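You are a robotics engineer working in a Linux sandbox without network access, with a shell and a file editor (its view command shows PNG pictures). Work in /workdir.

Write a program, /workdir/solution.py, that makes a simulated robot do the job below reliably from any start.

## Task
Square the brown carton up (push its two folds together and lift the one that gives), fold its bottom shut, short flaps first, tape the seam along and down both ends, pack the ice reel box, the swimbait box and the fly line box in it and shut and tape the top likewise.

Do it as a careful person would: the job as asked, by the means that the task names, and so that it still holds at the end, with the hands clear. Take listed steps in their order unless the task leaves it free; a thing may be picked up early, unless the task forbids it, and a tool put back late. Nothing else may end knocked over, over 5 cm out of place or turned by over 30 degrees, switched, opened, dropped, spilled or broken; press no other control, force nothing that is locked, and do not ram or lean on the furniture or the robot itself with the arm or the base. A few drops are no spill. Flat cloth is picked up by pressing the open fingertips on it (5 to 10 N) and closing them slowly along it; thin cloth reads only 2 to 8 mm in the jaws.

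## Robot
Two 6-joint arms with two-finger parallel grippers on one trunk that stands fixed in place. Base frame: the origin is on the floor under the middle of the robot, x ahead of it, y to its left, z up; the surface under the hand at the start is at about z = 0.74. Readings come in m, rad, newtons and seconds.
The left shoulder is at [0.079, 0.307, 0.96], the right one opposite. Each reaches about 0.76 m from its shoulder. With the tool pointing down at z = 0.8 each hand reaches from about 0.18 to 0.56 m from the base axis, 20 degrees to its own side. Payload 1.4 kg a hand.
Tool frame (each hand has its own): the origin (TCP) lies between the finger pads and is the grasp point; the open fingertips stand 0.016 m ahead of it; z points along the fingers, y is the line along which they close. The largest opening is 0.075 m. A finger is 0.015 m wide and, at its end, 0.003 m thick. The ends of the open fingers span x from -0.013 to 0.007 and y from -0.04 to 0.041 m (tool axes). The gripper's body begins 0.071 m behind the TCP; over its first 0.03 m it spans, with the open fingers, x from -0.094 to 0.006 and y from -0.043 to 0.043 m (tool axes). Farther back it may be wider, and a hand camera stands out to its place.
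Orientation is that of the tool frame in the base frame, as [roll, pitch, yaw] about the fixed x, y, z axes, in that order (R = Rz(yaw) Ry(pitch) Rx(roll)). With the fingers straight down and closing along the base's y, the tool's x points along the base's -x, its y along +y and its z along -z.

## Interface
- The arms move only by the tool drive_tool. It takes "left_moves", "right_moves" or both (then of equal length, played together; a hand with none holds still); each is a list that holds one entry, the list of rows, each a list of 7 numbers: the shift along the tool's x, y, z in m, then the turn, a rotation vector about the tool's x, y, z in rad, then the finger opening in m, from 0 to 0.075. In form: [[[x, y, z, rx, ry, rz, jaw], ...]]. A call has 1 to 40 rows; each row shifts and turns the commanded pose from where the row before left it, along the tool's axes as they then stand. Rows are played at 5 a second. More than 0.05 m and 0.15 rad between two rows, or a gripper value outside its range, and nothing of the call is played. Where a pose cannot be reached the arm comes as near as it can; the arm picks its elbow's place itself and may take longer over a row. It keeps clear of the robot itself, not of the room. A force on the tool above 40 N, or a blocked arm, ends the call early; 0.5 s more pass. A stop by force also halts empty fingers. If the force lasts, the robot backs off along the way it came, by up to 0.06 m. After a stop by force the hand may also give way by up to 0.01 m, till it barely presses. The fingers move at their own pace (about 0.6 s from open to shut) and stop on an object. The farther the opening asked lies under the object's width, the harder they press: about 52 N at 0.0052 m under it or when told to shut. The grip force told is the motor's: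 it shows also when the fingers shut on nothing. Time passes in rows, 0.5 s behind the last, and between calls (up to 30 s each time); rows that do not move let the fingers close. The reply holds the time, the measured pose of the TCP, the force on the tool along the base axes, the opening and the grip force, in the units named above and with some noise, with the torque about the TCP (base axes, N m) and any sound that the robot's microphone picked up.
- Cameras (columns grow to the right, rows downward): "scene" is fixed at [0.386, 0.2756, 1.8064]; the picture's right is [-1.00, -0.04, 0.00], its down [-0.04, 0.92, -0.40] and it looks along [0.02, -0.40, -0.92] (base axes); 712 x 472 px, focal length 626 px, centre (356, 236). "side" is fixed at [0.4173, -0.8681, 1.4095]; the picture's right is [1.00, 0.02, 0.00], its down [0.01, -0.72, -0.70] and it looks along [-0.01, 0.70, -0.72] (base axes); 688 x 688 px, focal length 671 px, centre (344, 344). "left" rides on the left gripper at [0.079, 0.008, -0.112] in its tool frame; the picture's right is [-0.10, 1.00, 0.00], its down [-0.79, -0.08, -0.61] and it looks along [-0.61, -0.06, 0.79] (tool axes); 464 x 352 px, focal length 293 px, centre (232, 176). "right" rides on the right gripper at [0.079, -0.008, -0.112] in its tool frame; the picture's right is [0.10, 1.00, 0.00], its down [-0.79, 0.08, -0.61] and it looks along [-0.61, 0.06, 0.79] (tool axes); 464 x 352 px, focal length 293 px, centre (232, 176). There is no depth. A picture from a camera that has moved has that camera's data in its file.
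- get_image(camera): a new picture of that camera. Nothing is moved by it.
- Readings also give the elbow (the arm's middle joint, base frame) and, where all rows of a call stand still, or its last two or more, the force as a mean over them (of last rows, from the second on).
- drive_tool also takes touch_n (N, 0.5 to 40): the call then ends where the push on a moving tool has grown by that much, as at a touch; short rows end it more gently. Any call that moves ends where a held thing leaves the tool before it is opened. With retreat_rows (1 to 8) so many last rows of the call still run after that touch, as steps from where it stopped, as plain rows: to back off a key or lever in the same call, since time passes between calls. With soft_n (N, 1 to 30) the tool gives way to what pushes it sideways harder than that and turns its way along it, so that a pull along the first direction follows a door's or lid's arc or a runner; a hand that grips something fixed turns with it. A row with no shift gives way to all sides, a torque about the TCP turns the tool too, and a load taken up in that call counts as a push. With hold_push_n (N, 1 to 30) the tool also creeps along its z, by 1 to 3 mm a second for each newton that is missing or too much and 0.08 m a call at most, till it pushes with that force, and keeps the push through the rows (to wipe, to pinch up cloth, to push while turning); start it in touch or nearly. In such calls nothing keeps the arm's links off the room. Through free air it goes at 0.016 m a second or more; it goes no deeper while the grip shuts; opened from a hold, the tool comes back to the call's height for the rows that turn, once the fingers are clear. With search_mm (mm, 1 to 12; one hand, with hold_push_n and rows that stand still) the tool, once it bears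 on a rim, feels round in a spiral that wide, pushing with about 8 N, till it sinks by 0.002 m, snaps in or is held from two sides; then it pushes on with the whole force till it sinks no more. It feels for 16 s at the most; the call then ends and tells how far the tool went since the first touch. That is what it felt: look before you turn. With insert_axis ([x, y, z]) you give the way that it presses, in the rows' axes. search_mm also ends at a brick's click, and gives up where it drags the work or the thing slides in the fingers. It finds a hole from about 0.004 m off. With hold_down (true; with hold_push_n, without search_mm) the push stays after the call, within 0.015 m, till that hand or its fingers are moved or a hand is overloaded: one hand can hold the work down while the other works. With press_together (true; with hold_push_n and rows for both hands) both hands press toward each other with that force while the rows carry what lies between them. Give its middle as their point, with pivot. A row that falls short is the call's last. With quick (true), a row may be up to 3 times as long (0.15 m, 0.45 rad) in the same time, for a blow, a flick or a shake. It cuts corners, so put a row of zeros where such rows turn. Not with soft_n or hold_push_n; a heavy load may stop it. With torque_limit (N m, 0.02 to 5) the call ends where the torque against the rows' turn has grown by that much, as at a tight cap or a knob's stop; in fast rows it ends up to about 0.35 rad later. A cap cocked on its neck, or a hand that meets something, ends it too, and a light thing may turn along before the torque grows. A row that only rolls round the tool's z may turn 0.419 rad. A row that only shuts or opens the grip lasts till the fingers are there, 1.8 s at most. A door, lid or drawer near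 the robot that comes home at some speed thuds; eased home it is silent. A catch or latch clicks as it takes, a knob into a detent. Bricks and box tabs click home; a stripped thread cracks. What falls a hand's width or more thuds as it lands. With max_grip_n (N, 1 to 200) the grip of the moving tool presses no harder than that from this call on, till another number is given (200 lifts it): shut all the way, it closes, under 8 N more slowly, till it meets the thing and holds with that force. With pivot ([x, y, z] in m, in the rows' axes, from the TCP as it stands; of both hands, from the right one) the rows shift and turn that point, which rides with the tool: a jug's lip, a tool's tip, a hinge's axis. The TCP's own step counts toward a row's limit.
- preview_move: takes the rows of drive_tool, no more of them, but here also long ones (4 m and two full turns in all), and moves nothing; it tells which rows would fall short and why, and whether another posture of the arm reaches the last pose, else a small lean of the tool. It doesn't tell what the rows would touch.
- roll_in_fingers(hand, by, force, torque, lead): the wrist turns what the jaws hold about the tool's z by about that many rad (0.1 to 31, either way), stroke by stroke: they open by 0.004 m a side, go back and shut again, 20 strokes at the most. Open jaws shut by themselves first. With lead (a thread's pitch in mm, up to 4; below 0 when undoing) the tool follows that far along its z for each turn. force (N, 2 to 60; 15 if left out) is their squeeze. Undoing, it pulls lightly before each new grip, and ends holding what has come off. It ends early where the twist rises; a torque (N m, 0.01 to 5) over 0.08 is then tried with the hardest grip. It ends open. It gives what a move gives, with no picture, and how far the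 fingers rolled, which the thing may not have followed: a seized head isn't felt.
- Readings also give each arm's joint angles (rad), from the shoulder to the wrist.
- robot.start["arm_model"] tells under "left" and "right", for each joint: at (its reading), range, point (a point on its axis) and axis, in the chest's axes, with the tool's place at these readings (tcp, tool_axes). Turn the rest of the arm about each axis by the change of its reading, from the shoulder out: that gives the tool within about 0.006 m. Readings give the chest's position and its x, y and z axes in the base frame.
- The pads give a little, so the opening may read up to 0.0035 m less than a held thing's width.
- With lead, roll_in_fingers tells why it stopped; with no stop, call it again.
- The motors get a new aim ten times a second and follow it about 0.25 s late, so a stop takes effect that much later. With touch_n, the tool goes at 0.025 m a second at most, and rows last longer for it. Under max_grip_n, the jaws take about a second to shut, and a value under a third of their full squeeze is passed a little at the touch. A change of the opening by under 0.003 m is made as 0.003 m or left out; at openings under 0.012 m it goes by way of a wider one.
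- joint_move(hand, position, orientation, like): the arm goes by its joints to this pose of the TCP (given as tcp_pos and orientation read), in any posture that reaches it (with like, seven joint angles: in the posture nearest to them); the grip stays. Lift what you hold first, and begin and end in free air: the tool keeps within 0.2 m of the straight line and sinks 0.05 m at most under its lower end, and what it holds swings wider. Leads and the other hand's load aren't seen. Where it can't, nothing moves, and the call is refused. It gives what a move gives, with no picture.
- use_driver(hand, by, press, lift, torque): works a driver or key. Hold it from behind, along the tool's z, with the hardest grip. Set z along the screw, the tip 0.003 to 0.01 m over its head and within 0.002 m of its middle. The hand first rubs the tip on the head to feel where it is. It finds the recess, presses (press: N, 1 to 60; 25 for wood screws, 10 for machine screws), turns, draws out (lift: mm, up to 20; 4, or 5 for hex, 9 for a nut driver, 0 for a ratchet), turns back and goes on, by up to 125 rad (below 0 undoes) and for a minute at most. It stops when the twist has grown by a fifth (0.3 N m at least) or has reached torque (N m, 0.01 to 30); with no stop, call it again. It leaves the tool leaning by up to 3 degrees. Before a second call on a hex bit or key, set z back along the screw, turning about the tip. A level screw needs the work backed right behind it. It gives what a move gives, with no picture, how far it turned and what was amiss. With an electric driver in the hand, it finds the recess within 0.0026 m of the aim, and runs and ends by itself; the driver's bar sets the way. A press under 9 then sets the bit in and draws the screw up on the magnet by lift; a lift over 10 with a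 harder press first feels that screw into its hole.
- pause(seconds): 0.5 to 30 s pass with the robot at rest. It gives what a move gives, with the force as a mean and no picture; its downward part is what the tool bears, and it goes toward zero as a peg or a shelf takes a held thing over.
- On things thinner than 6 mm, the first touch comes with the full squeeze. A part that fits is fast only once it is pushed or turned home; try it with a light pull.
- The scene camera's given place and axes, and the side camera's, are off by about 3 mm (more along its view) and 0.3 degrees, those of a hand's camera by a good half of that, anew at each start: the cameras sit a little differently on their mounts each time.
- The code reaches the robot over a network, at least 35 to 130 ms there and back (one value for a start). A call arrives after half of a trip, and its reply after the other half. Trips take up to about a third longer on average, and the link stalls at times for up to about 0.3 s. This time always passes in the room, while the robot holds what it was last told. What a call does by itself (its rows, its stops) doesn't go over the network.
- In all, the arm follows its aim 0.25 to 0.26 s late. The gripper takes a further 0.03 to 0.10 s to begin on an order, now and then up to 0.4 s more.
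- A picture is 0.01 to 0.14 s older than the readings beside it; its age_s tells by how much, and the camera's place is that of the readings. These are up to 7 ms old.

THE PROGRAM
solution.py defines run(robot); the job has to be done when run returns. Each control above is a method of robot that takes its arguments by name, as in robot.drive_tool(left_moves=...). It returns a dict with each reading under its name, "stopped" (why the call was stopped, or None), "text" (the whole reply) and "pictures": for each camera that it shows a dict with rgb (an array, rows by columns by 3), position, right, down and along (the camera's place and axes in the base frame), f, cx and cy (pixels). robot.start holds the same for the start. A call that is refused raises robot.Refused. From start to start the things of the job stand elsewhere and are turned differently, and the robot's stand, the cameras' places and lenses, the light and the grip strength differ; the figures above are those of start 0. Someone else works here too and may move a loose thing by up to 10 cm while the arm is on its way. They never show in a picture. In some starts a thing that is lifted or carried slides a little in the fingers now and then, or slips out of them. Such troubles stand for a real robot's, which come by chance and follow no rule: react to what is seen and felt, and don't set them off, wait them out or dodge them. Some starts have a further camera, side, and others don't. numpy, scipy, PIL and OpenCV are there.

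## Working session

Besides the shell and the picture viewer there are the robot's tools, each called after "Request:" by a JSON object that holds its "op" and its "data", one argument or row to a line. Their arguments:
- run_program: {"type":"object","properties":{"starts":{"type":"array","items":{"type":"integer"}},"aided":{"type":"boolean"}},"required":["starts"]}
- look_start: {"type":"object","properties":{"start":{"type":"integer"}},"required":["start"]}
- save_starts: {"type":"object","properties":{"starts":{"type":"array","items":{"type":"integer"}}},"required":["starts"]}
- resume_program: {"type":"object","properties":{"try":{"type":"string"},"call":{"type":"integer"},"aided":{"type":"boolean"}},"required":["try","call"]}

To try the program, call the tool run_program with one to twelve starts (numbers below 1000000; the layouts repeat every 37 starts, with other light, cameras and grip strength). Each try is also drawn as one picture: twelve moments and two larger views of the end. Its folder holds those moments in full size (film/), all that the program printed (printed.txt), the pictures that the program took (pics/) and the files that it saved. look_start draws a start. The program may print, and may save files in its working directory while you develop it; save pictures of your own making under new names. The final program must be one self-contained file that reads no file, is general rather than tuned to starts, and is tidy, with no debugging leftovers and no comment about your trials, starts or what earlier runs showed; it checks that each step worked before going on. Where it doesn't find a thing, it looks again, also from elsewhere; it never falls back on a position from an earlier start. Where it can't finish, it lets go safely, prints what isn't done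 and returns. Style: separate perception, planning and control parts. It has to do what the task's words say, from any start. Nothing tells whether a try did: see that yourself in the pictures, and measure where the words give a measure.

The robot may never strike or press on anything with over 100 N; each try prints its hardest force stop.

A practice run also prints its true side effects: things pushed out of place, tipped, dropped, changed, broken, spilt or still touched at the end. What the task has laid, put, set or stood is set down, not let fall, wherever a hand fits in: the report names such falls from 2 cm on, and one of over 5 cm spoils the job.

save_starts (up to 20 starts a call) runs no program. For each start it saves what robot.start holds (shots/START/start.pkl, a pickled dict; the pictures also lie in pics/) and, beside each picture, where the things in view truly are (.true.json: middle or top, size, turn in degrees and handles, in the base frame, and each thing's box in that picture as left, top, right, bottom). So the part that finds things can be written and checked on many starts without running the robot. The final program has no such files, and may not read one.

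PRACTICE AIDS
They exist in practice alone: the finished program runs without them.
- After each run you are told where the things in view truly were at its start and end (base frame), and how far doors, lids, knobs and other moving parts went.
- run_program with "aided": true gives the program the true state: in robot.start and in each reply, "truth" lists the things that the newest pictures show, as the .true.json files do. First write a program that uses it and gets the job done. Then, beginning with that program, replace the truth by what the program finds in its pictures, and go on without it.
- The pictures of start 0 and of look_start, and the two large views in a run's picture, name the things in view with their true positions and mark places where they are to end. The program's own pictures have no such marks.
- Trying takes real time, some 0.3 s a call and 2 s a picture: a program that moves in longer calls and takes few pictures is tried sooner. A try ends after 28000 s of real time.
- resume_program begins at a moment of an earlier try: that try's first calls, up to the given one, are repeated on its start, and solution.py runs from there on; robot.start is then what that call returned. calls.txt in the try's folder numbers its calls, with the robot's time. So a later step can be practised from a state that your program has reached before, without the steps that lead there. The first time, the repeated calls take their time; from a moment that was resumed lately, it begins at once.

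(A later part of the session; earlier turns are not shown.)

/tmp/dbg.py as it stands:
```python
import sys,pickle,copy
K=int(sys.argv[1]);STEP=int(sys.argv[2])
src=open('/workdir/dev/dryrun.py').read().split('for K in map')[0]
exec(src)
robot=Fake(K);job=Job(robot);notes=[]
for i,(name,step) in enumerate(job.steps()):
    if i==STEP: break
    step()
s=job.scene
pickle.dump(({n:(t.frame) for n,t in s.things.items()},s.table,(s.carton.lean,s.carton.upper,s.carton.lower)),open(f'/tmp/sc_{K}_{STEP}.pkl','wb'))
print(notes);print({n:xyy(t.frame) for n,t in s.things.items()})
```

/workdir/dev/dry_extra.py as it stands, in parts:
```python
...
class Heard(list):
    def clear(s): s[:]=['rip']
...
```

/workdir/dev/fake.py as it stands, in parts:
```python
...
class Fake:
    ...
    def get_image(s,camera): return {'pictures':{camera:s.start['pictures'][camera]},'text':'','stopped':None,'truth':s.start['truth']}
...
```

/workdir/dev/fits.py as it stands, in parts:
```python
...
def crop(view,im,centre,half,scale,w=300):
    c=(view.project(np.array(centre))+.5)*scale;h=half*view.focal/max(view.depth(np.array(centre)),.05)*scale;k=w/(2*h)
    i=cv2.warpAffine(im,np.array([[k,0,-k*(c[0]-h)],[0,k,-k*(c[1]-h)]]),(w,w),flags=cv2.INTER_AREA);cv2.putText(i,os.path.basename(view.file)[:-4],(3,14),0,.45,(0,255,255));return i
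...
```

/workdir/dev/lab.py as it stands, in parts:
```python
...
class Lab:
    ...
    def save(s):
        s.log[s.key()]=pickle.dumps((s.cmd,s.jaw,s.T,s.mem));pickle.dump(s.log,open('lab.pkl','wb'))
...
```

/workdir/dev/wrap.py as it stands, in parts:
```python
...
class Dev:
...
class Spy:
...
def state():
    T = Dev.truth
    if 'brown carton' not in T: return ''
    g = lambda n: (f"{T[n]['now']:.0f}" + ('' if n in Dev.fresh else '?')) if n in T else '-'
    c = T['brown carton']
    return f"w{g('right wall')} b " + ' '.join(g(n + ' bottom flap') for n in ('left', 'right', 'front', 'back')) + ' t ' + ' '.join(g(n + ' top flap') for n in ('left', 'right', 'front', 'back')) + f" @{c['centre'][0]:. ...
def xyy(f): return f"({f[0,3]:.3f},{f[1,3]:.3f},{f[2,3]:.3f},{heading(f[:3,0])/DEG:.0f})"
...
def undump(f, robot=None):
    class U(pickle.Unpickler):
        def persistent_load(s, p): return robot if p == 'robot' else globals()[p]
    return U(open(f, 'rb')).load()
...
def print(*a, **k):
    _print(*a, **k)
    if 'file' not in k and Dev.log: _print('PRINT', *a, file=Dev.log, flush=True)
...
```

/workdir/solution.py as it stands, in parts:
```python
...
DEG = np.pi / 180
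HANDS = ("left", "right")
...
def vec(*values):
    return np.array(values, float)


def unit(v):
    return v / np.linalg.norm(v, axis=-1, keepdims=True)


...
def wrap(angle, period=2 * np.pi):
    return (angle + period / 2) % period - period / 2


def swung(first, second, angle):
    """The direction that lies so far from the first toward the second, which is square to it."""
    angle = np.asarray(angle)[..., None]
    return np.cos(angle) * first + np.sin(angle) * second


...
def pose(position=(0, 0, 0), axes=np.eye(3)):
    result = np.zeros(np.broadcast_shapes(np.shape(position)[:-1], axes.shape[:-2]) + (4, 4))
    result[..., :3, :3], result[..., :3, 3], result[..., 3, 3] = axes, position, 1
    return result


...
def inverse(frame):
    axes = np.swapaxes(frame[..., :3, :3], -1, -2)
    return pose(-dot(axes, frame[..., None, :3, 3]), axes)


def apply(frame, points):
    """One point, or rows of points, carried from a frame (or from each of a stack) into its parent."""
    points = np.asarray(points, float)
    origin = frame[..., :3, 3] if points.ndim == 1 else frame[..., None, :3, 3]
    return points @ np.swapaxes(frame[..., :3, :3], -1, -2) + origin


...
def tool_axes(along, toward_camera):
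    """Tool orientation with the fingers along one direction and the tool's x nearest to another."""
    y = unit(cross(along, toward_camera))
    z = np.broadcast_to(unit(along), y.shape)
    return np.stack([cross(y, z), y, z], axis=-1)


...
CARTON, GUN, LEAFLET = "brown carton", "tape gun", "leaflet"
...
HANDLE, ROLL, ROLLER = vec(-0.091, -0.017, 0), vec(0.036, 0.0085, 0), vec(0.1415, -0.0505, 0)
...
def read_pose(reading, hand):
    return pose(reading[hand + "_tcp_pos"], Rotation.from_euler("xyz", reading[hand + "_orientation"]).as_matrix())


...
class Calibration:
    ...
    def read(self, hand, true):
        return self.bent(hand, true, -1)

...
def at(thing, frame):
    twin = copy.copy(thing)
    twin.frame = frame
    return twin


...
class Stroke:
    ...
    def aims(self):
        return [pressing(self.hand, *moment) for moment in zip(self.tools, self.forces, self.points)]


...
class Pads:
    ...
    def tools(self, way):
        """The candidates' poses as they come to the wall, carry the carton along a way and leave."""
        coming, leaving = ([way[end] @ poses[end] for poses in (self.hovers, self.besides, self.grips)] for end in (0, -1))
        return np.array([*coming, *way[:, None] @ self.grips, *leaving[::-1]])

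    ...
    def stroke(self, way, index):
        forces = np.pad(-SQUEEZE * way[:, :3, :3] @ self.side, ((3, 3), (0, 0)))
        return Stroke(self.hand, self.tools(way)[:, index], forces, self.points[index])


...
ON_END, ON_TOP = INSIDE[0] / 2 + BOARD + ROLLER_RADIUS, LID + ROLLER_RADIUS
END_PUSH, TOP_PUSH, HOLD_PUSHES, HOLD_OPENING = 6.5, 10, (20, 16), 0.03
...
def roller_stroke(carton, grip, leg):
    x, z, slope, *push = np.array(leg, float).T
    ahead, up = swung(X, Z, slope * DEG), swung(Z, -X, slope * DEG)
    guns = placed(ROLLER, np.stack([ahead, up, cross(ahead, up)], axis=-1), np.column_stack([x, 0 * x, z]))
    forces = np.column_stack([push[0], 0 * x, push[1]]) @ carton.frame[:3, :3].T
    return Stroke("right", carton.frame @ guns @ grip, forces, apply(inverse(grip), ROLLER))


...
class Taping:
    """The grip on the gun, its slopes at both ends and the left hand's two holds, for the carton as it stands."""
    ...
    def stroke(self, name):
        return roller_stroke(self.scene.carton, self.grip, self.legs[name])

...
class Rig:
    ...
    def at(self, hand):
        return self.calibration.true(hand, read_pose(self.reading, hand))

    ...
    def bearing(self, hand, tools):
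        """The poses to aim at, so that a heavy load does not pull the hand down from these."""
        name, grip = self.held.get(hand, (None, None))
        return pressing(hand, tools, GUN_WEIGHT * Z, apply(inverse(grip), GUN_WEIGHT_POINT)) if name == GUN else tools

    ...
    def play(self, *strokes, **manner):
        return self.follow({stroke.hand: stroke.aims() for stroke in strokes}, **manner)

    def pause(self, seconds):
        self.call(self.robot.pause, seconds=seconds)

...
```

View /workdir/v/a.jpg

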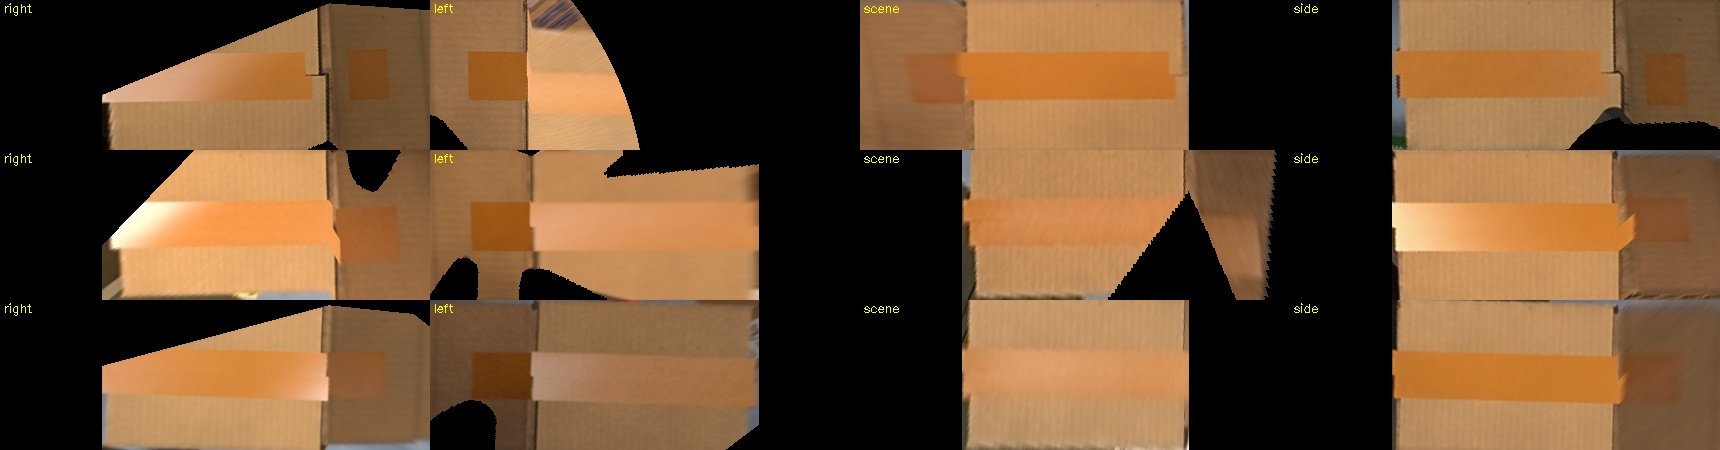

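```bash
cd /workdir; for s in 0 1 5; do echo == $s; awk '/===== 7/,/===== 8/' runs/077_start$s/log.txt | grep -E "begin_strip|end_strip|heard|LOAD|tape:" | grep -v "travel" | cut -c1-210 | sed 's/ w[0-9?]* b .*//' ; done; cat /tmp/dry_a.txt
```

```text
== 0
[261 453s] LOAD tape gun [-0.045 -0.017 -0.012] [ 0.35  -0.    -0.937] err[-1.6  1.8  0. ] handle[ 0.7  2.1 -1.4] 
[262 455s] tape:2734 | r[ 0.563 -0.308  1.049] e[ -9.   1. -10.] 4.0d F[ 0. -1. -4.] g22 held[ 1.  1. -0.]
[267 459s] begin_strip:2747 | l[ 0.378 -0.121  0.972] e[-1.  0.  0.] 0.4d F[0. 0. 0.] g75
[268 461s] begin_strip:2747 | l[ 0.378 -0.12   0.955] e[  7. -10.  22.] 5.3d F[ 1. -2.  4.] g60 f1:fbf-1 f1:bbf+1
[269 463s] begin_strip:2747 | l[ 0.375 -0.116  0.93 ] e[ 13. -19.  36.] 8.9d F[-1.  0.  8.] g40 f1:fbf-3 f1:bbf-3
[270 466s] begin_strip:2747 | l[ 0.374 -0.116  0.912] e[ 35. -50.  74.] 20.4d F[ 1. -0. 20.] g30 f0:fbf-4 f7:bbf-5 f4:rbf-6 f7:rw+1
[274 471s]    ! ['heard: rip']
[274 471s] begin_strip:2755 | r[ 0.538 -0.281  1.089] e[ 19. -23.  -2.] 10.7d F[ 2. -4. -6.] g22 H14:fbf-0 H14:lbf-4 H18:lw-6 held[ 1. -3. -1.]
[278 482s]    ! ['heard: snap, rip, rip']
[279 483s]    ! ['heard: rip']
[279 483s] begin_strip:2759 | r[ 0.463 -0.199  1.119] e[15. -1. 26.] 8.0d F[ 2. -1.  7.] g22 H18:fbf-1 H19:bbf-1 held[-2. -1.  1.]
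[280 486s] begin_strip:2760 | l[ 0.378 -0.122  1.   ] e[-0. -2. -2.] 0.2d F[ 0.  1. -0.] g30
[285 499s]    ! ['heard: rip, rip, rip, rip']
[286 502s] end_strip:2766 | r[0.256 0.032 1.03 ] e[-3.  3. -5.] 2.3d F[ 0. -1. -4.] g22 held[-2.  6. -0.]
[291 509s] end_strip:2769 | l[ 0.462 -0.152  0.919] e[  1. -20.  40.] 11.0d F[-0.  0. 16.] g30 f4:fbf-6
[292 513s]    ! ['heard: rip, rip']
[292 513s] end_strip:2770 | r[0.266 0.018 0.98 ] e[-6. 18. -1.] 9.8d F[-4.  4. -3.] g22 H20:rw-14 held[-4.  7. -2.] | l[ 0.457 -0.152  0.919] e[  7. -24.  42.] 13.3d F[ 2. -2. 15.] g30 f4:fbf-6
[293 519s]    ! ['heard: snap']
[293 519s] end_strip:2771 | r[ 0.295 -0.011  1.048] e[ -5.  -2. -10.] 2.3d F[ 0. -1. -6.] g22 held[1. 7. 0.] | l[ 0.461 -0.152  0.919] e[  0. -21.  40.] 11.5d F[-2.  0. 15.] g30 f4:fbf-6
[294 521s] end_strip:2772 | l[ 0.463 -0.154  0.964] e[-2.  0. -2.] 0.2d F[ 1. -0. -0.] g30
== 1
[269 487s] LOAD tape gun [-0.046 -0.017 -0.01 ] [ 0.197  0.    -0.98 ] err[ 3.2 -2.4  4. ] handle[ 5.6 -2.1  2.4] 
[270 489s] tape:2734 | r[ 0.54  -0.29   1.047] e[ -5.  -0. -12.] 4.7d F[ 0. -0. -4.] g22 held[-4. -3.  2.]
[275 495s] begin_strip:2747 | l[ 0.36  -0.121  0.974] e[-1.  0.  1.] 0.5d F[-1. -0.  0.] g75
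[276 497s] begin_strip:2747 | l[ 0.36  -0.12   0.957] e[ 7. -9. 20.] 5.0d F[-0.  0.  5.] g60 f1:bbf+1 f1:fbf-1
[277 499s] begin_strip:2747 | l[ 0.356 -0.116  0.932] e[ 12. -19.  33.] 8.3d F[-0.  0.  8.] g40 f1:bbf-1 f1:fbf-2
[278 501s] begin_strip:2747 | l[ 0.356 -0.116  0.915] e[ 35. -49.  68.] 19.6d F[-0. -0. 19.] g30 f0:bbf-6 f0:fbf-6 f4:rbf-5
[282 507s]    ! ['heard: rip, rip']
[282 507s] begin_strip:2755 | r[ 0.518 -0.266  1.087] e[ 21. -21.  -3.] 11.2d F[ 5. -5. -5.] g22 H15:bbf+0 H14:fbf-6 H14:lbf-8 H18:lw-10 held[-4. -7.  2.]
[286 516s]    ! ['heard: rip, rip, rip']
[286 516s] begin_strip:2759 | r[ 0.441 -0.187  1.114] e[12. -2. 22.] 7.2d F[ 1. -0.  6.] g22 H19:bbf-6 H18:fbf-6 H18:lbf-2 held[-7. -4.  3.]
[287 519s] begin_strip:2760 | l[ 0.361 -0.12   1.   ] e[ 0.  0. -2.] 0.2d F[ 0.  0. -1.] g30
[292 532s]    ! ['heard: rip, rip, rip, rip']
[293 535s] end_strip:2766 | r[0.234 0.021 1.051] e[ -2.   1. -10.] 1.9d F[ 1. -1. -5.] g22 held[-5.  4.  5.]
[298 543s] end_strip:2769 | l[ 0.471 -0.142  0.918] e[  5. -18.  40.] 11.2d F[-2. -0. 16.] g30 f4:fbf-6 f1:lbf-5
[299 546s]    ! ['heard: rip, rip']
[299 546s] end_strip:2770 | r[0.248 0.005 0.997] e[-8. 15. -4.] 7.9d F[-4.  4. -3.] g22 H20:rw-11 held[-7.  5.  5.] | l[ 0.466 -0.142  0.918] e[ 10. -22.  43.] 13.7d F[ 0. -1. 15.] g30 f4:fbf-6 f1:lbf-1
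[300 552s]    ! ['heard: snap']
[300 552s] end_strip:2771 | r[ 0.26  -0.002  1.046] e[ -3.  -0. -13.] 2.9d F[-0. -0. -5.] g22 held[-4.  4.  5.] | l[ 0.468 -0.144  0.919] e[  2. -19.  40.] 11.9d F[ 1.  0. 16.] g30 f4:fbf-6 f1:lbf-2
[301 554s] end_strip:2772 | l[ 0.471 -0.146  0.968] e[-1. -1.  1.] 0.8d F[-2.  2. -1.] g30
== 5
[260 467s] LOAD tape gun [-0.045 -0.017 -0.011] [ 0.344  0.    -0.939] err[ 2.1  3.7 -2.5] handle[ 3.7  4.7 -2.6] 
[261 470s] tape:2734 | r[ 0.558 -0.256  1.047] e[ -8.   0. -12.] 4.3d F[ 0. -0. -5.] g22 held[-0.  2. -4.]
[266 475s] begin_strip:2747 | l[ 0.371 -0.097  0.973] e[-0.  1.  0.] 0.2d F[-0. -1.  0.] g75 f1:bbf+2
[267 477s] begin_strip:2747 | l[ 0.369 -0.095  0.954] e[ 7. -9. 16.] 4.3d F[-0. -0.  5.] g60 f1:fbf+2 f1:bbf-4
[268 479s] begin_strip:2747 | l[ 0.366 -0.089  0.931] e[ 14. -16.  29.] 7.8d F[-0. -0.  9.] g40 f1:fbf-2 f1:bbf-4
[269 482s] begin_strip:2747 | l[ 0.366 -0.089  0.914] e[ 37. -47.  63.] 18.9d F[-0.  0. 20.] g30 f0:fbf-5 f0:bbf-5 f4:rbf-6
[273 487s]    ! ['heard: rip']
[273 487s] begin_strip:2755 | r[ 0.532 -0.235  1.087] e[ 22. -22.  -4.] 11.0d F[ 4. -3. -5.] g22 H14:lbf-4 H14:fbf+0 H14:lw-6 held[-1. -2. -5.]
[277 498s]    ! ['heard: rip, rip, rip']
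[278 499s] begin_strip:2759 | r[ 0.455 -0.161  1.115] e[17. -1. 23.] 7.4d F[ 3. -1.  7.] g22 H18:lbf+1 H18:fbf-5 H19:bbf-4 held[-5.  1. -4.]
[279 502s] begin_strip:2760 | l[ 0.372 -0.095  1.002] e[ 0.  1. -0.] 0.2d F[ 0.  1. -2.] g30
[284 515s]    ! ['heard: rip, rip, rip, rip']
[285 517s] end_strip:2766 | r[0.24  0.04  1.052] e[-4.  0. -8.] 2.1d F[-1.  0. -3.] g22 H21:bbf+3 H21:rbf+2 H21:rw+2 held[-6.  7. -2.]
[290 525s] end_strip:2769 | l[ 0.483 -0.114  0.919] e[  7. -18.  39.] 10.9d F[-1.  0. 16.] g30 f1:lbf-4 f4:fbf-4
[291 529s]    ! ['heard: rip, rip']
[291 529s] end_strip:2770 | r[0.251 0.023 0.999] e[-9. 17. -6.] 8.9d F[-3.  3. -3.] g22 H17:rw-16 held[-8.  8. -4.] | l[ 0.474 -0.114  0.919] e[ 10. -21.  41.] 13.4d F[ 1. -1. 17.] g30 f1:lbf-4 f4:fbf-6
[292 534s]    ! ['heard: snap']
[292 534s] end_strip:2771 | r[0.263 0.015 1.046] e[ -7.  -3. -12.] 2.1d F[-1. -2. -4.] g22 held[-3.  7. -1.] | l[ 0.48  -0.116  0.919] e[  5. -20.  39.] 11.6d F[-1.  1. 14.] g30 f1:lbf-3 f4:fbf-5
[293 536s] end_strip:2772 | l[ 0.482 -0.116  0.965] e[ 0.  1. -2.] 0.3d F[ 1.  0. -1.] g30
```

```bash
cd /workdir; awk '/===== 7/,/===== 8/' runs/077_start0/log.txt | grep -E "LOC brown" | cut -c1-150; sed -n 272,277p runs/077_start0/calls.txt | cut -c1-150; cat > exp/t8.py <<'E'
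def run(robot):
    Dev.log = open('log.txt', 'w'); spy = Spy(robot)
    job, _, _, truth = undump('/workdir/runs/077_start0/state_7.pkl', spy); Dev.truth = {**truth, **Dev.truth}; Dev.job = job; rig = job.rig
    rig.reading = spy.pause(seconds=.5)
    rig.sent = {h: read_pose(rig.reading, h) for h in HANDS}; rig.openings = {'left': .03, 'right': 0}
    grip = pose(vec(-0.045, -0.017, -0.012), tool_axes(unit(vec(.35, 0, -.937)), X)); rig.held['right'] = (GUN, grip)
    carton = job.scene.carton; print(xyy(carton.frame), state())
    def where():
        g = inverse(carton.frame) @ rig.at('right') @ inverse(grip); t = Dev.truth[GUN]
        c, h = (apply(inverse(carton.frame), vec(*p)) for p in (t['centre'], t['handles'][0]))
        a = np.arctan2((c - h)[2], (c - h)[0]) - np.arctan2(.017, .091); r = c + ROLLER[0] * swung(X, Z, a) + ROLLER[1] * swung(Z, -X, a)
        return f"mine{(1000*apply(g, ROLLER)).round()} true{(1000*r).round()} {a/DEG:.0f}"
    def go(label, *poses, steps=1, until=None):
        for a, b in zip(poses, poses[1:]):
            for k in range(steps):
                p = np.array(a) + (np.array(b) - a) * (k + 1) / steps; rig.heard.clear()
                rig.play(roller_stroke(carton, grip, [p]), speed=.035)
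                if rig.heard or k == steps - 1: print(label, (p[:2] * 1000).round(), p[2:].round(), where(), rig.heard)
                if until and until in ''.join(rig.heard): return p
    print(where())
    # undo the pretension by a stop-free resync: the command is what the last call left
    rig.sent['right'] = rig.calibration.read('right', rig.bearing('right', np.array(roller_stroke(carton, grip, [(ON_END, .038, FIRST, -END_PUSH, 0)]).aims())))[0]
    f = FIRST
    go('rel', (ON_END, .038, f, -END_PUSH, 0), (ON_END, .038, f, 0, 0))
    go('c1', (ON_END, .038, f, 0, 0), (.135, .06, f, 0, 0), (.13, .073, -88, 0, 1), (.104, .074, -82, -1, 0), (.102, ON_TOP, -82, -1, 0), steps=6)
    go('press', (.102, ON_TOP, -82, -1, 0), (.102, ON_TOP, -82, 0, -TOP_PUSH), steps=4)
    go('top', (.102, ON_TOP, -82, 0, -TOP_PUSH), (.04, ON_TOP, -78, -1, -TOP_PUSH), steps=20)
    go('rel', (.04, ON_TOP, -78, -1, -TOP_PUSH), (.04, ON_TOP, -78, 0, 0), steps=2)
    go('up', (.04, ON_TOP, -78, 0, 0), (.04, ON_TOP + .06, -78, 0, 0), steps=20, until='snap')
    spy.get_image(camera='scene')
    go('back', (.04, ON_TOP + .03, -78, 0, 0), (.09, ON_TOP + .03, -82, 0, 0), (ON_END + .02, ON_TOP + .02, f, 0, 0), (ON_END + .02, -.011, f, 0, 0), (ON_END, -.011, f, 0, 0))
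    go('press', (ON_END, -.011, f, 0, 0), (ON_END, -.011, f, -END_PUSH, 0), steps=4)
    go('wall', (ON_END, -.011, f, -END_PUSH, 0), (ON_END, .038, f, -END_PUSH, 0), steps=16)
    go('rel', (ON_END, .038, f, -END_PUSH, 0), (ON_END, .038, f, 0, 0))
    go('out', (ON_END, .038, f, 0, 0), (ON_END + .06, .038, f, 0, 0), steps=20, until='snap')
    spy.get_image(camera='side')
FIRST = -86
E
python3 - <<'E'
import pickle
s=''.join(open(f).read() for f in sorted(__import__('glob').glob('/tmp/src_077/*.py')))
open('/workdir/solution.py','w').write(s+"RESUME='';STOP_BEFORE=99;NO_SIDE=0;KEEP_VIEWS=0;SPLIT=''\n"+open('/workdir/dev/wrap.py').read()+open('/workdir/exp/t8.py').read())
exec(open('/workdir/solution.py').read())
job=undump('/workdir/runs/077_start0/state_7.pkl')[0];print(xyy(job.scene.carton.frame))
grip = pose(vec(-0.045, -0.017, -0.012), tool_axes(unit(vec(.35, 0, -.937)), X))
t=Taping(job.scene,[grip]);print(t.legs['start'], t.stroke('start').tools[0][:3,3],t.stroke('start').tools[-1][:3,3])
E
```

```text
[266 457s] LOC brown carton (0.438,-0.186,0.867,-47) ['sc', 'si', 'le'] err[0.8 0.1 1. ] +0.5d lean-2.2 up[92. 94. 50. 49.]  w87 b 91 92 48 49 t 0? 0 
[310 552s] LOC brown carton (0.439,-0.188,0.867,-46) ['ri', 'le', 'sc', 'si'] err[-1.   1.8  1. ] +0.4d lean-1.9 up[90. 90. 90. 90.]  w87 b 91 92 90 9
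272 465.8 s get_image
273 465.9 s get_image
274 471.3 s drive_tool
275 471.4 s get_image
276 471.5 s get_image
277 471.6 s get_image
(0.439,-0.187,0.867,-48)
[(np.float64(0.1555), -0.011, -86, 0, 0), (np.float64(0.1255), -0.011, -86, 0, 0), (np.float64(0.1255), -0.011, -86, -6.5, 0), (np.float64(0.1255), 0.038, -86, -6.5, 0)] [ 0.566 -0.309  1.044] [ 0.546 -0.287  1.093]
```

Request:
{"op": "resume_program", "data": {
  "try": "077_start0",
  "call": 274,
  "aided": true
}}

```text
start 0: the program ran to its end; ended at 578 s after 119 calls; force stops 0; side effects: order carton back bottom is still touched; order carton front bottom is still touched; order gun is still touched; picture: runs/078_start0/film.png
truly, at the start (base frame, m): brown carton middle [0.421, -0.241, 0.742], turned -97.0 degrees; ice reel box middle [0.646, 0.127, 0.76], turned -164.0 degrees; brown carton inside top [0.376, -0.236, 0.818], turned -97.0 degrees; swimbait box middle [0.503, 0.061, 0.755], turned -95.0 degrees; fly line box middle [0.344, -0.005, 0.757], turned 53.0 degrees; brown carton front bottom flap middle [0.332, -0.231, 0.742], turned to 0.0 degrees (shut 90.0, open 0.0); brown carton left bottom flap middle [0.34, -0.196, 0.748], turned to 0.0 degrees (shut 90.0, open 0.0); brown carton back bottom flap middle [0.315, -0.38, 0.751], turned to 0.0 degrees (shut 90.0, open 0.0); brown carton left wall middle [0.425, -0.206, 0.748], turned to 2.0 degrees (shut 90.0, open 0.0); brown carton right bottom flap middle [0.314, -0.415, 0.744], turned to -0.0 degrees (shut 90.0, open 0.0); brown carton back wall middle [0.403, -0.39, 0.751], turned to 178.0 degrees (shut 90.0, open 0.0); brown carton right wall middle [0.399, -0.425, 0.744], turned to 2.0 degrees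 (shut 90.0, open 0.0); brown carton left top flap middle [0.509, -0.216, 0.748], turned to 0.0 degrees (shut 90.0, open 0.0); brown carton front top flap middle [0.509, -0.252, 0.742], turned to 0.0 degrees (shut 90.0, open 0.0); brown carton back top flap middle [0.491, -0.401, 0.751], turned to 0.0 degrees (shut 90.0, open 0.0); brown carton right top flap middle [0.483, -0.435, 0.744], turned to -0.0 degrees (shut 90.0, open 0.0)
truly, at the end (base frame, m): brown carton middle [0.495, -0.135, 0.866], turned 132.0 degrees; ice reel box middle [0.646, 0.127, 0.76], turned -164.0 degrees; brown carton inside top [0.439, -0.186, 0.911], turned 132.0 degrees; swimbait box middle [0.444, 0.226, 0.755], turned -35.0 degrees; fly line box middle [0.313, 0.256, 0.757], turned -95.0 degrees; brown carton right bottom flap middle [0.386, -0.13, 0.912], turned to 92.1 degrees (shut 90.0, open 0.0); brown carton right wall middle [0.361, -0.101, 0.866], turned to 87.4 degrees (shut 90.0, open 0.0); red tape gun middle [0.588, -0.349, 1.055], turned -33.0 degrees; brown carton back bottom flap middle [0.406, -0.207, 0.917], turned to 90.4 degrees (shut 90.0, open 0.0); brown carton front bottom flap middle [0.467, -0.16, 0.917], turned to 90.3 degrees (shut 90.0, open 0.0); brown carton back wall middle [0.377, -0.233, 0.866], turned to 92.6 degrees (shut 90.0, open 0.0); brown carton right top flap middle [0.361, -0.101, 0.782], turned to 0.0 degrees (shut 90.0, open 0.0); brown carton left bottom flap middle [0.487, -0.238, 0.913], turned to 90.7 degrees (shut 90.0, open 0.0); brown carton back top flap middle [0.378, -0.233, 0.778], turned to 0.4 degrees (shut 90.0, open 0.0); brown carton front top flap middle [0.494, -0.136, 0.778], turned to 1.9 degrees (shut 90.0, open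 0.0); brown carton left wall middle [0.511, -0.267, 0.866], turned to 87.4 degrees (shut 90.0, open 0.0)
truly, parts that move: brown carton front bottom flap turns from 90 (shut) to 0 (open) degrees: 0 at the start, 0 to 90.3 on the way, 90.3 at the end; brown carton left bottom flap turns from 90 (shut) to 0 (open) degrees: 0 at the start, -5.3 to 150.4 on the way, 90.7 at the end; brown carton back bottom flap turns from 90 (shut) to 0 (open) degrees: 0 at the start, 0 to 90.4 on the way, 90.4 at the end; brown carton left wall turns from 90 (shut) to 0 (open) degrees: 2 at the start, 2 to 135 on the way, 87.4 at the end; brown carton right bottom flap turns from 90 (shut) to 0 (open) degrees: -0 at the start, -0 to 152.4 on the way, 92.1 at the end; brown carton back wall turns from 90 (shut) to 0 (open) degrees: 178 at the start, 45 to 178 on the way, 92.6 at the end; brown carton right wall turns from 90 (shut) to 0 (open) degrees: 2 at the start, 2 to 135 on the way, 87.4 at the end; brown carton left top flap turns from 90 (shut) to 0 (open) degrees: 0 at the start, 0 to 0 on the way, 0 at the end
(0.439,-0.187,0.867,-48) w87 b 91 92 90 90 t 0? 0 2 1 @0.491,-0.131,0.872 y132 t90
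mine[110.  -6.  35.] true[114.  -4.  33.] -87
rel [126.  38.] [-86.   0.   0.] mine[124.  -2.  42.] true[124.  -2.  41.] -86 []
c1 [135.  60.] [-86.   0.   0.] mine[134.   0.  65.] true[132.   1.  64.] -86 []
c1 [130.  73.] [-88.   0.   1.] mine[130.   3.  79.] true[129.   2.  78.] -87 []
c1 [104.  74.] [-82.  -1.   0.] mine[87. -2. 74.] true[87. -1. 72.] -85 []
c1 [102.  64.] [-82.  -1.   0.] mine[86. -1. 65.] true[87. -1. 64.] -84 []
press [102.  64.] [-82.  -1.  -2.] mine[86. -2. 64.] true[87. -1. 64.] -84 ['heard: rip']
press [102.  64.] [-82.   0. -10.] mine[88. -3. 62.] true[87. -1. 64.] -84 []
top [68. 64.] [-80.  -1. -10.] mine[70. -2. 62.] true[73. -1. 63.] -78 ['heard: rip']
top [49. 64.] [-79.  -1. -10.] mine[50. -2. 62.] true[53. -0. 64.] -77 ['heard: rip']
top [40. 64.] [-78.  -1. -10.] mine[40. -2. 62.] true[41. -0. 64.] -77 []
rel [40. 64.] [-78.   0.   0.] mine[38. -1. 67.] true[36. -0. 65.] -78 []
up [ 40. 124.] [-78.   0.   0.] mine[ 37.   0. 129.] true[ 36.   0. 128.] -78 []
back [90. 94.] [-82.   0.   0.] mine[84. -4. 98.] true[80. -3. 96.] -83 []
back [146.  84.] [-86.   0.   0.] mine[143.  -0.  89.] true[143.  -1.  88.] -86 ['heard: snap']
back [146. -11.] [-86.   0.   0.] mine[140.  -1.  -6.] true[139.  -2.  -6.] -86 []
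back [126. -11.] [-86.   0.   0.] mine[123.  -1.  -8.] true[122.  -2. -10.] -86 []
press [126. -11.] [-86.  -6.   0.] mine[117.  -2. -10.] true[121.  -2. -11.] -86 []
wall [126.  17.] [-86.  -6.   0.] mine[112.  -6.  13.] true[117.  -3.  12.] -86 ['heard: rip']
wall [126.  29.] [-86.  -6.   0.] mine[110.  -6.  25.] true[115.  -4.  23.] -87 ['heard: rip']
wall [126.  38.] [-86.  -6.   0.] mine[109.  -7.  35.] true[113.  -5.  33.] -87 []
rel [126.  38.] [-86.   0.   0.] mine[124.  -2.  42.] true[125.  -2.  41.] -85 []
out [186.  38.] [-86.   0.   0.] mine[183.   1.  43.] true[179.   1.  43.] -86 []
```

```bash
cd /workdir; cat /tmp/dry_a.txt; pgrep -fa dryrun; ls runs/078_start0/pics | tail -4; python3 - <<'E'
from PIL import Image
import glob
fs=sorted(glob.glob('/workdir/runs/078_start0/pics/*_scene.png'))[-1:]+sorted(glob.glob('/workdir/runs/078_start0/pics/*_side.png'))[-1:]
print(fs)
a=Image.open(fs[0]).convert('RGB');b=Image.open(fs[1]).convert('RGB')
a=a.crop((200,120,440,320)).resize((600,500),Image.LANCZOS);b=b.crop((220,150,520,400)).resize((600,500),Image.LANCZOS)
im=Image.new('RGB',(1200,500));im.paste(a,(0,0));im.paste(b,(600,0));im.save('/workdir/v/a.jpg',quality=88)
E
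```

```text
 0 Ts Tf S sq pr f35 f29 f22 f11 tape G G S r24 r23 pl Ti Pl10 Pl10 Pl9 Pl9 Pl12 Pl12 pl f39 f31 f22 f12 tape G G | 778s 282 calls, cpu 69s
 1 Ts Tf Ti S sq pr f35 f29 f22 f11 tape G G S r24 r23 pl Pl10 Pl10 Pl9 Pl9 Pl11 Pl11 pl f39 f31 f22 f12 tape G G | 782s 281 calls, cpu 64s
 3 S sq pr f35 f29 f22 f11 tape G G S r23 r24 pl Ti Pl13 Pl13 [there is no place from which to pack the fly line box] pl [there is no place from which to pack the fly line box] pl Tf Pl13 Pl13 pl Pl13 Pl13 pl f39 f29 f22 f12 tape G G | 854s 305 calls, cpu 100s
Traceback (most recent call last):
  File "/workdir/dev/dryrun.py", line 27, in <module>
    try: job.do(step)
         ~~~~~~^^^^^^
  File "/tmp/dry_src.py", line 2499, in do
    step()
    ~~~~^^
  File "/tmp/dry_src.py", line 2868, in pack
    self.achieve(lambda: name in self.packed, lambda: self.put_in(name), attempts=6)
    ~~~~~~~~~~~~^^^^^^^^^^^^^^^^^^^^^^^^^^^^^^^^^^^^^^^^^^^^^^^^^^^^^^^^^^^^^^^^^^^^
  File "/tmp/dry_src.py", line 2495, in achieve
    raise Stuck("too many attempts have failed")
Stuck: too many attempts have failed
 6 FAIL packing the fly line box: too many attempts have failed Ti S sq pr f35 f29 f22 f11 tape G G S r23 r24 pl Pl13 Pl13 [there is no place from which to pack the fly line box] [there is no place from which to pack the fly line box] pl [there is no place from which to pack the fly line box] pl [there is no place from which to pack the fly line box] pl [there is no place from which to pack the fly line box] pl [there is no place from which to pack the fly line box] | 578s 215 calls, cpu 98s
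388_scene.json
388_scene.png
435_side.json
435_side.png
['/workdir/runs/078_start0/pics/388_scene.png', '/workdir/runs/078_start0/pics/435_side.png']
```

View /workdir/v/a.jpg

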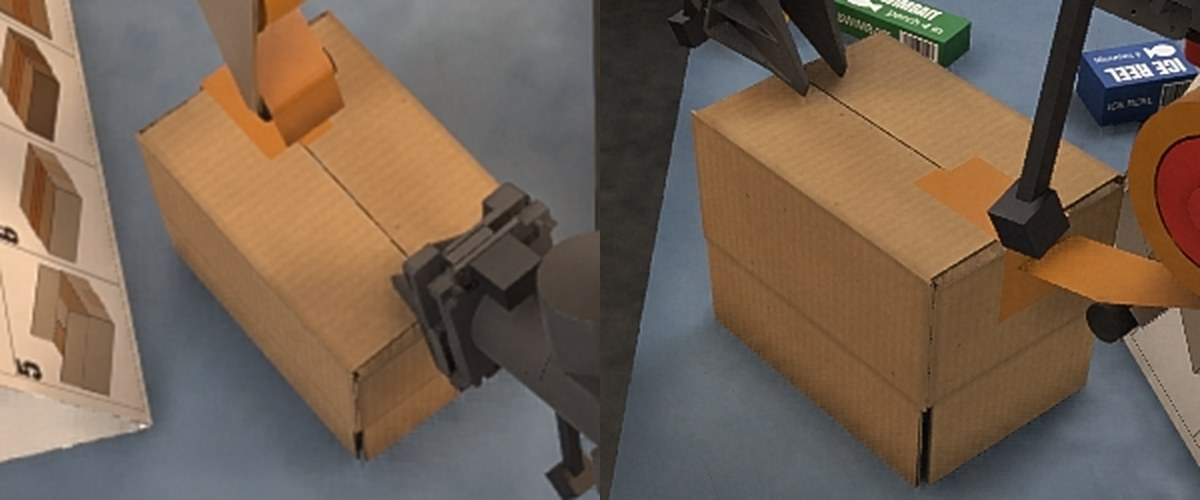

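```bash
cd /workdir; python3 - <<'E'
s=open('/workdir/exp/t8.py').read()
head=s[:s.index("    go('rel', (ON_END, .038, f, -END_PUSH, 0)")]
body='''    def run_leg(label, *leg, **k):
        rig.heard.clear(); rig.play(roller_stroke(carton, grip, leg), speed=.035, **k); print(label, where(), rig.heard)
    run_leg('A', (ON_END, 0.038, f, 0, 0), (0.135, 0.06, f, 0, 0), (0.13, 0.073, -88, 0, 1), (0.104, 0.074, -82, -1, 0), (0.102, ON_TOP, -82, -1, 0))
    run_leg('B', (0.102, ON_TOP, -82, 0, -TOP_PUSH), (0.04, ON_TOP, -78, -1, -TOP_PUSH))
    for name, top, out, up, land in (('tight', .042, .133, .071, .102), ('far', .03, .135, .073, .08), ('farther', .03, .135, .073, .068), ('tight', .044, .133, .071, .104)):
        run_leg('away', (.04, ON_TOP, -78, 0, 0), (.04, ON_TOP + .02, -78, 0, 0), (ON_END + .03, ON_TOP + .02, f, 0, 0), (ON_END + .03, -.011, f, 0, 0))
        run_leg(name + ' start', (ON_END, -.011, f, 0, 0), (ON_END, -.011, f, -END_PUSH, 0), (ON_END, top, f, -END_PUSH, 0), still=2)
        run_leg(name + ' round', (ON_END, top, f, 0, 0), (out, .058, f, 0, 0), (.128, up, -86, 0, 0), (land + .002, up, -82, 0, 0), (land, ON_TOP, -82, 0, 0))
        run_leg(name + ' press', (land, ON_TOP, -82, 0, -TOP_PUSH))
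        run_leg(name + ' top', (0.04, ON_TOP, -78, -1, -TOP_PUSH))
FIRST = -86
'''
open('/workdir/exp/t9.py','w').write(head+body)
import glob
s=''.join(open(f).read() for f in sorted(glob.glob('/tmp/src_077/*.py')))
open('/workdir/solution.py','w').write(s+"RESUME='';STOP_BEFORE=99;NO_SIDE=0;KEEP_VIEWS=0;SPLIT=''\n"+open('/workdir/dev/wrap.py').read()+head+body)
E
python3 /tmp/dbg.py 6 10
```

```text
['Ti', 'S', 'sq', 'pr', 'f35', 'f29', 'f22', 'f11', 'tape', 'G', 'G', 'S', 'r23', 'r24', 'pl', 'Pl13', 'Pl13']
{'leaflet': '(0.746,-0.233,2)', 'brown carton': '(0.415,0.075,-59)', 'fly line box': '(0.648,0.121,-174)', 'swimbait box': '(0.479,0.261,169)', 'tape gun': '(0.520,-0.495,46)'}
```

Request:
{"op": "resume_program", "data": {
  "try": "077_start0",
  "call": 274,
  "aided": true
}}

```text
start 0: the program ran to its end; ended at 580 s after 27 calls; force stops 0; side effects: order carton back bottom is still touched; order carton front bottom is still touched; order gun is still touched; picture: runs/079_start0/film.png
truly, at the start (base frame, m): brown carton middle [0.421, -0.241, 0.742], turned -97.0 degrees; ice reel box middle [0.646, 0.127, 0.76], turned -164.0 degrees; brown carton inside top [0.376, -0.236, 0.818], turned -97.0 degrees; swimbait box middle [0.503, 0.061, 0.755], turned -95.0 degrees; fly line box middle [0.344, -0.005, 0.757], turned 53.0 degrees; brown carton front bottom flap middle [0.332, -0.231, 0.742], turned to 0.0 degrees (shut 90.0, open 0.0); brown carton left bottom flap middle [0.34, -0.196, 0.748], turned to 0.0 degrees (shut 90.0, open 0.0); brown carton back bottom flap middle [0.315, -0.38, 0.751], turned to 0.0 degrees (shut 90.0, open 0.0); brown carton left wall middle [0.425, -0.206, 0.748], turned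 to 2.0 degrees (shut 90.0, open 0.0); brown carton right bottom flap middle [0.314, -0.415, 0.744], turned to -0.0 degrees (shut 90.0, open 0.0); brown carton back wall middle [0.403, -0.39, 0.751], turned to 178.0 degrees (shut 90.0, open 0.0); brown carton right wall middle [0.399, -0.425, 0.744], turned to 2.0 degrees (shut 90.0, open 0.0); brown carton left top flap middle [0.509, -0.216, 0.748], turned to 0.0 degrees (shut 90.0, open 0.0); brown carton front top flap middle [0.509, -0.252, 0.742], turned to 0.0 degrees (shut 90.0, open 0.0); brown carton back top flap middle [0.491, -0.401, 0.751], turned to 0.0 degrees (shut 90.0, open 0.0); brown carton right top flap middle [0.483, -0.435, 0.744], turned to -0.0 degrees (shut 90.0, open 0.0)
truly, at the end (base frame, m): brown carton middle [0.496, -0.134, 0.866], turned 132.0 degrees; ice reel box middle [0.646, 0.127, 0.76], turned -164.0 degrees; brown carton inside top [0.439, -0.186, 0.911], turned 132.0 degrees; swimbait box middle [0.444, 0.226, 0.755], turned -35.0 degrees; fly line box middle [0.313, 0.256, 0.757], turned -95.0 degrees; brown carton right bottom flap middle [0.386, -0.13, 0.912], turned to 92.1 degrees (shut 90.0, open 0.0); brown carton right wall middle [0.362, -0.101, 0.866], turned to 87.4 degrees (shut 90.0, open 0.0); red tape gun middle [0.478, -0.225, 1.08], turned -47.0 degrees; brown carton back bottom flap middle [0.406, -0.207, 0.917], turned to 90.4 degrees (shut 90.0, open 0.0); brown carton front bottom flap middle [0.468, -0.16, 0.917], turned to 90.3 degrees (shut 90.0, open 0.0); brown carton back wall middle [0.378, -0.233, 0.866], turned to 92.6 degrees (shut 90.0, open 0.0); brown carton right top flap middle [0.362, -0.101, 0.781], turned to 0.0 degrees (shut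 90.0, open 0.0); brown carton left bottom flap middle [0.488, -0.237, 0.913], turned to 90.7 degrees (shut 90.0, open 0.0); brown carton back top flap middle [0.378, -0.233, 0.778], turned to 0.0 degrees (shut 90.0, open 0.0); brown carton front top flap middle [0.495, -0.135, 0.778], turned to 2.3 degrees (shut 90.0, open 0.0); brown carton left wall middle [0.512, -0.266, 0.866], turned to 87.4 degrees (shut 90.0, open 0.0)
truly, parts that move: brown carton front bottom flap turns from 90 (shut) to 0 (open) degrees: 0 at the start, 0 to 90.3 on the way, 90.3 at the end; brown carton left bottom flap turns from 90 (shut) to 0 (open) degrees: 0 at the start, 0 to 90.7 on the way, 90.7 at the end; brown carton back bottom flap turns from 90 (shut) to 0 (open) degrees: 0 at the start, 0 to 90.4 on the way, 90.4 at the end; brown carton left wall turns from 90 (shut) to 0 (open) degrees: 2 at the start, 2 to 87.4 on the way, 87.4 at the end; brown carton right bottom flap turns from 90 (shut) to 0 (open) degrees: -0 at the start, -0 to 92.1 on the way, 92.1 at the end; brown carton back wall turns from 90 (shut) to 0 (open) degrees: 178 at the start, 92.6 to 178 on the way, 92.6 at the end; brown carton right wall turns from 90 (shut) to 0 (open) degrees: 2 at the start, 2 to 87.4 on the way, 87.4 at the end; brown carton left top flap turns from 90 (shut) to 0 (open) degrees: 0 at the start, 0 to 0 on the way, 0 at the end
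(0.439,-0.187,0.867,-48) w87 b 91 92 90 90 t 0? 0 2 1 @0.491,-0.131,0.872 y132 t90
mine[110.  -6.  35.] true[114.  -4.  33.] -87
A mine[85. -2. 66.] true[85. -2. 64.] -84 []
B mine[40. -2. 62.] true[43.  1. 64.] -77 ['heard: rip, rip']
away mine[151.  -1.  -6.] true[150.  -1.  -7.] -86 ['heard: snap']
tight start mine[109.  -6.  40.] true[114.  -4.  38.] -87 ['heard: rip']
tight round mine[96. -1. 67.] true[96. -2. 65.] -82 ['heard: rip']
tight press mine[93. -5. 62.] true[91. -3. 64.] -83 ['heard: rip']
tight top mine[37. -3. 62.] true[39.  0. 64.] -77 ['heard: rip, rip']
away mine[150.  -1.  -5.] true[149.  -1.  -5.] -86 ['heard: snap']
far start mine[110.  -5.  26.] true[115.  -3.  25.] -87 ['heard: rip']
far round mine[73. -1. 67.] true[73. -0. 65.] -82 []
far press mine[72. -4. 62.] true[72. -1. 63.] -82 ['heard: snap, rip']
far top mine[38. -2. 62.] true[41.  1. 64.] -77 ['heard: rip']
away mine[150.  -1.  -5.] true[149.  -0.  -7.] -86 ['heard: snap']
farther start mine[110.  -4.  26.] true[116.  -3.  25.] -86 ['heard: rip']
farther round mine[62. -0. 66.] true[61.  1. 65.] -82 []
farther press mine[61. -3. 62.] true[61.  1. 64.] -82 ['heard: snap, rip']
farther top mine[35. -0. 62.] true[38.  3. 64.] -77 ['heard: rip']
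away mine[150.   1.  -5.] true[147.   1.  -6.] -86 ['heard: snap']
tight start mine[108.  -4.  42.] true[113.  -2.  41.] -87 ['heard: rip']
tight round mine[95.  1. 68.] true[94.  2. 66.] -83 ['heard: rip']
tight press mine[93. -2. 62.] true[93.  1. 63.] -83 ['heard: rip']
tight top mine[35.  0. 62.] true[38.  3. 64.] -77 ['heard: rip, rip']
```

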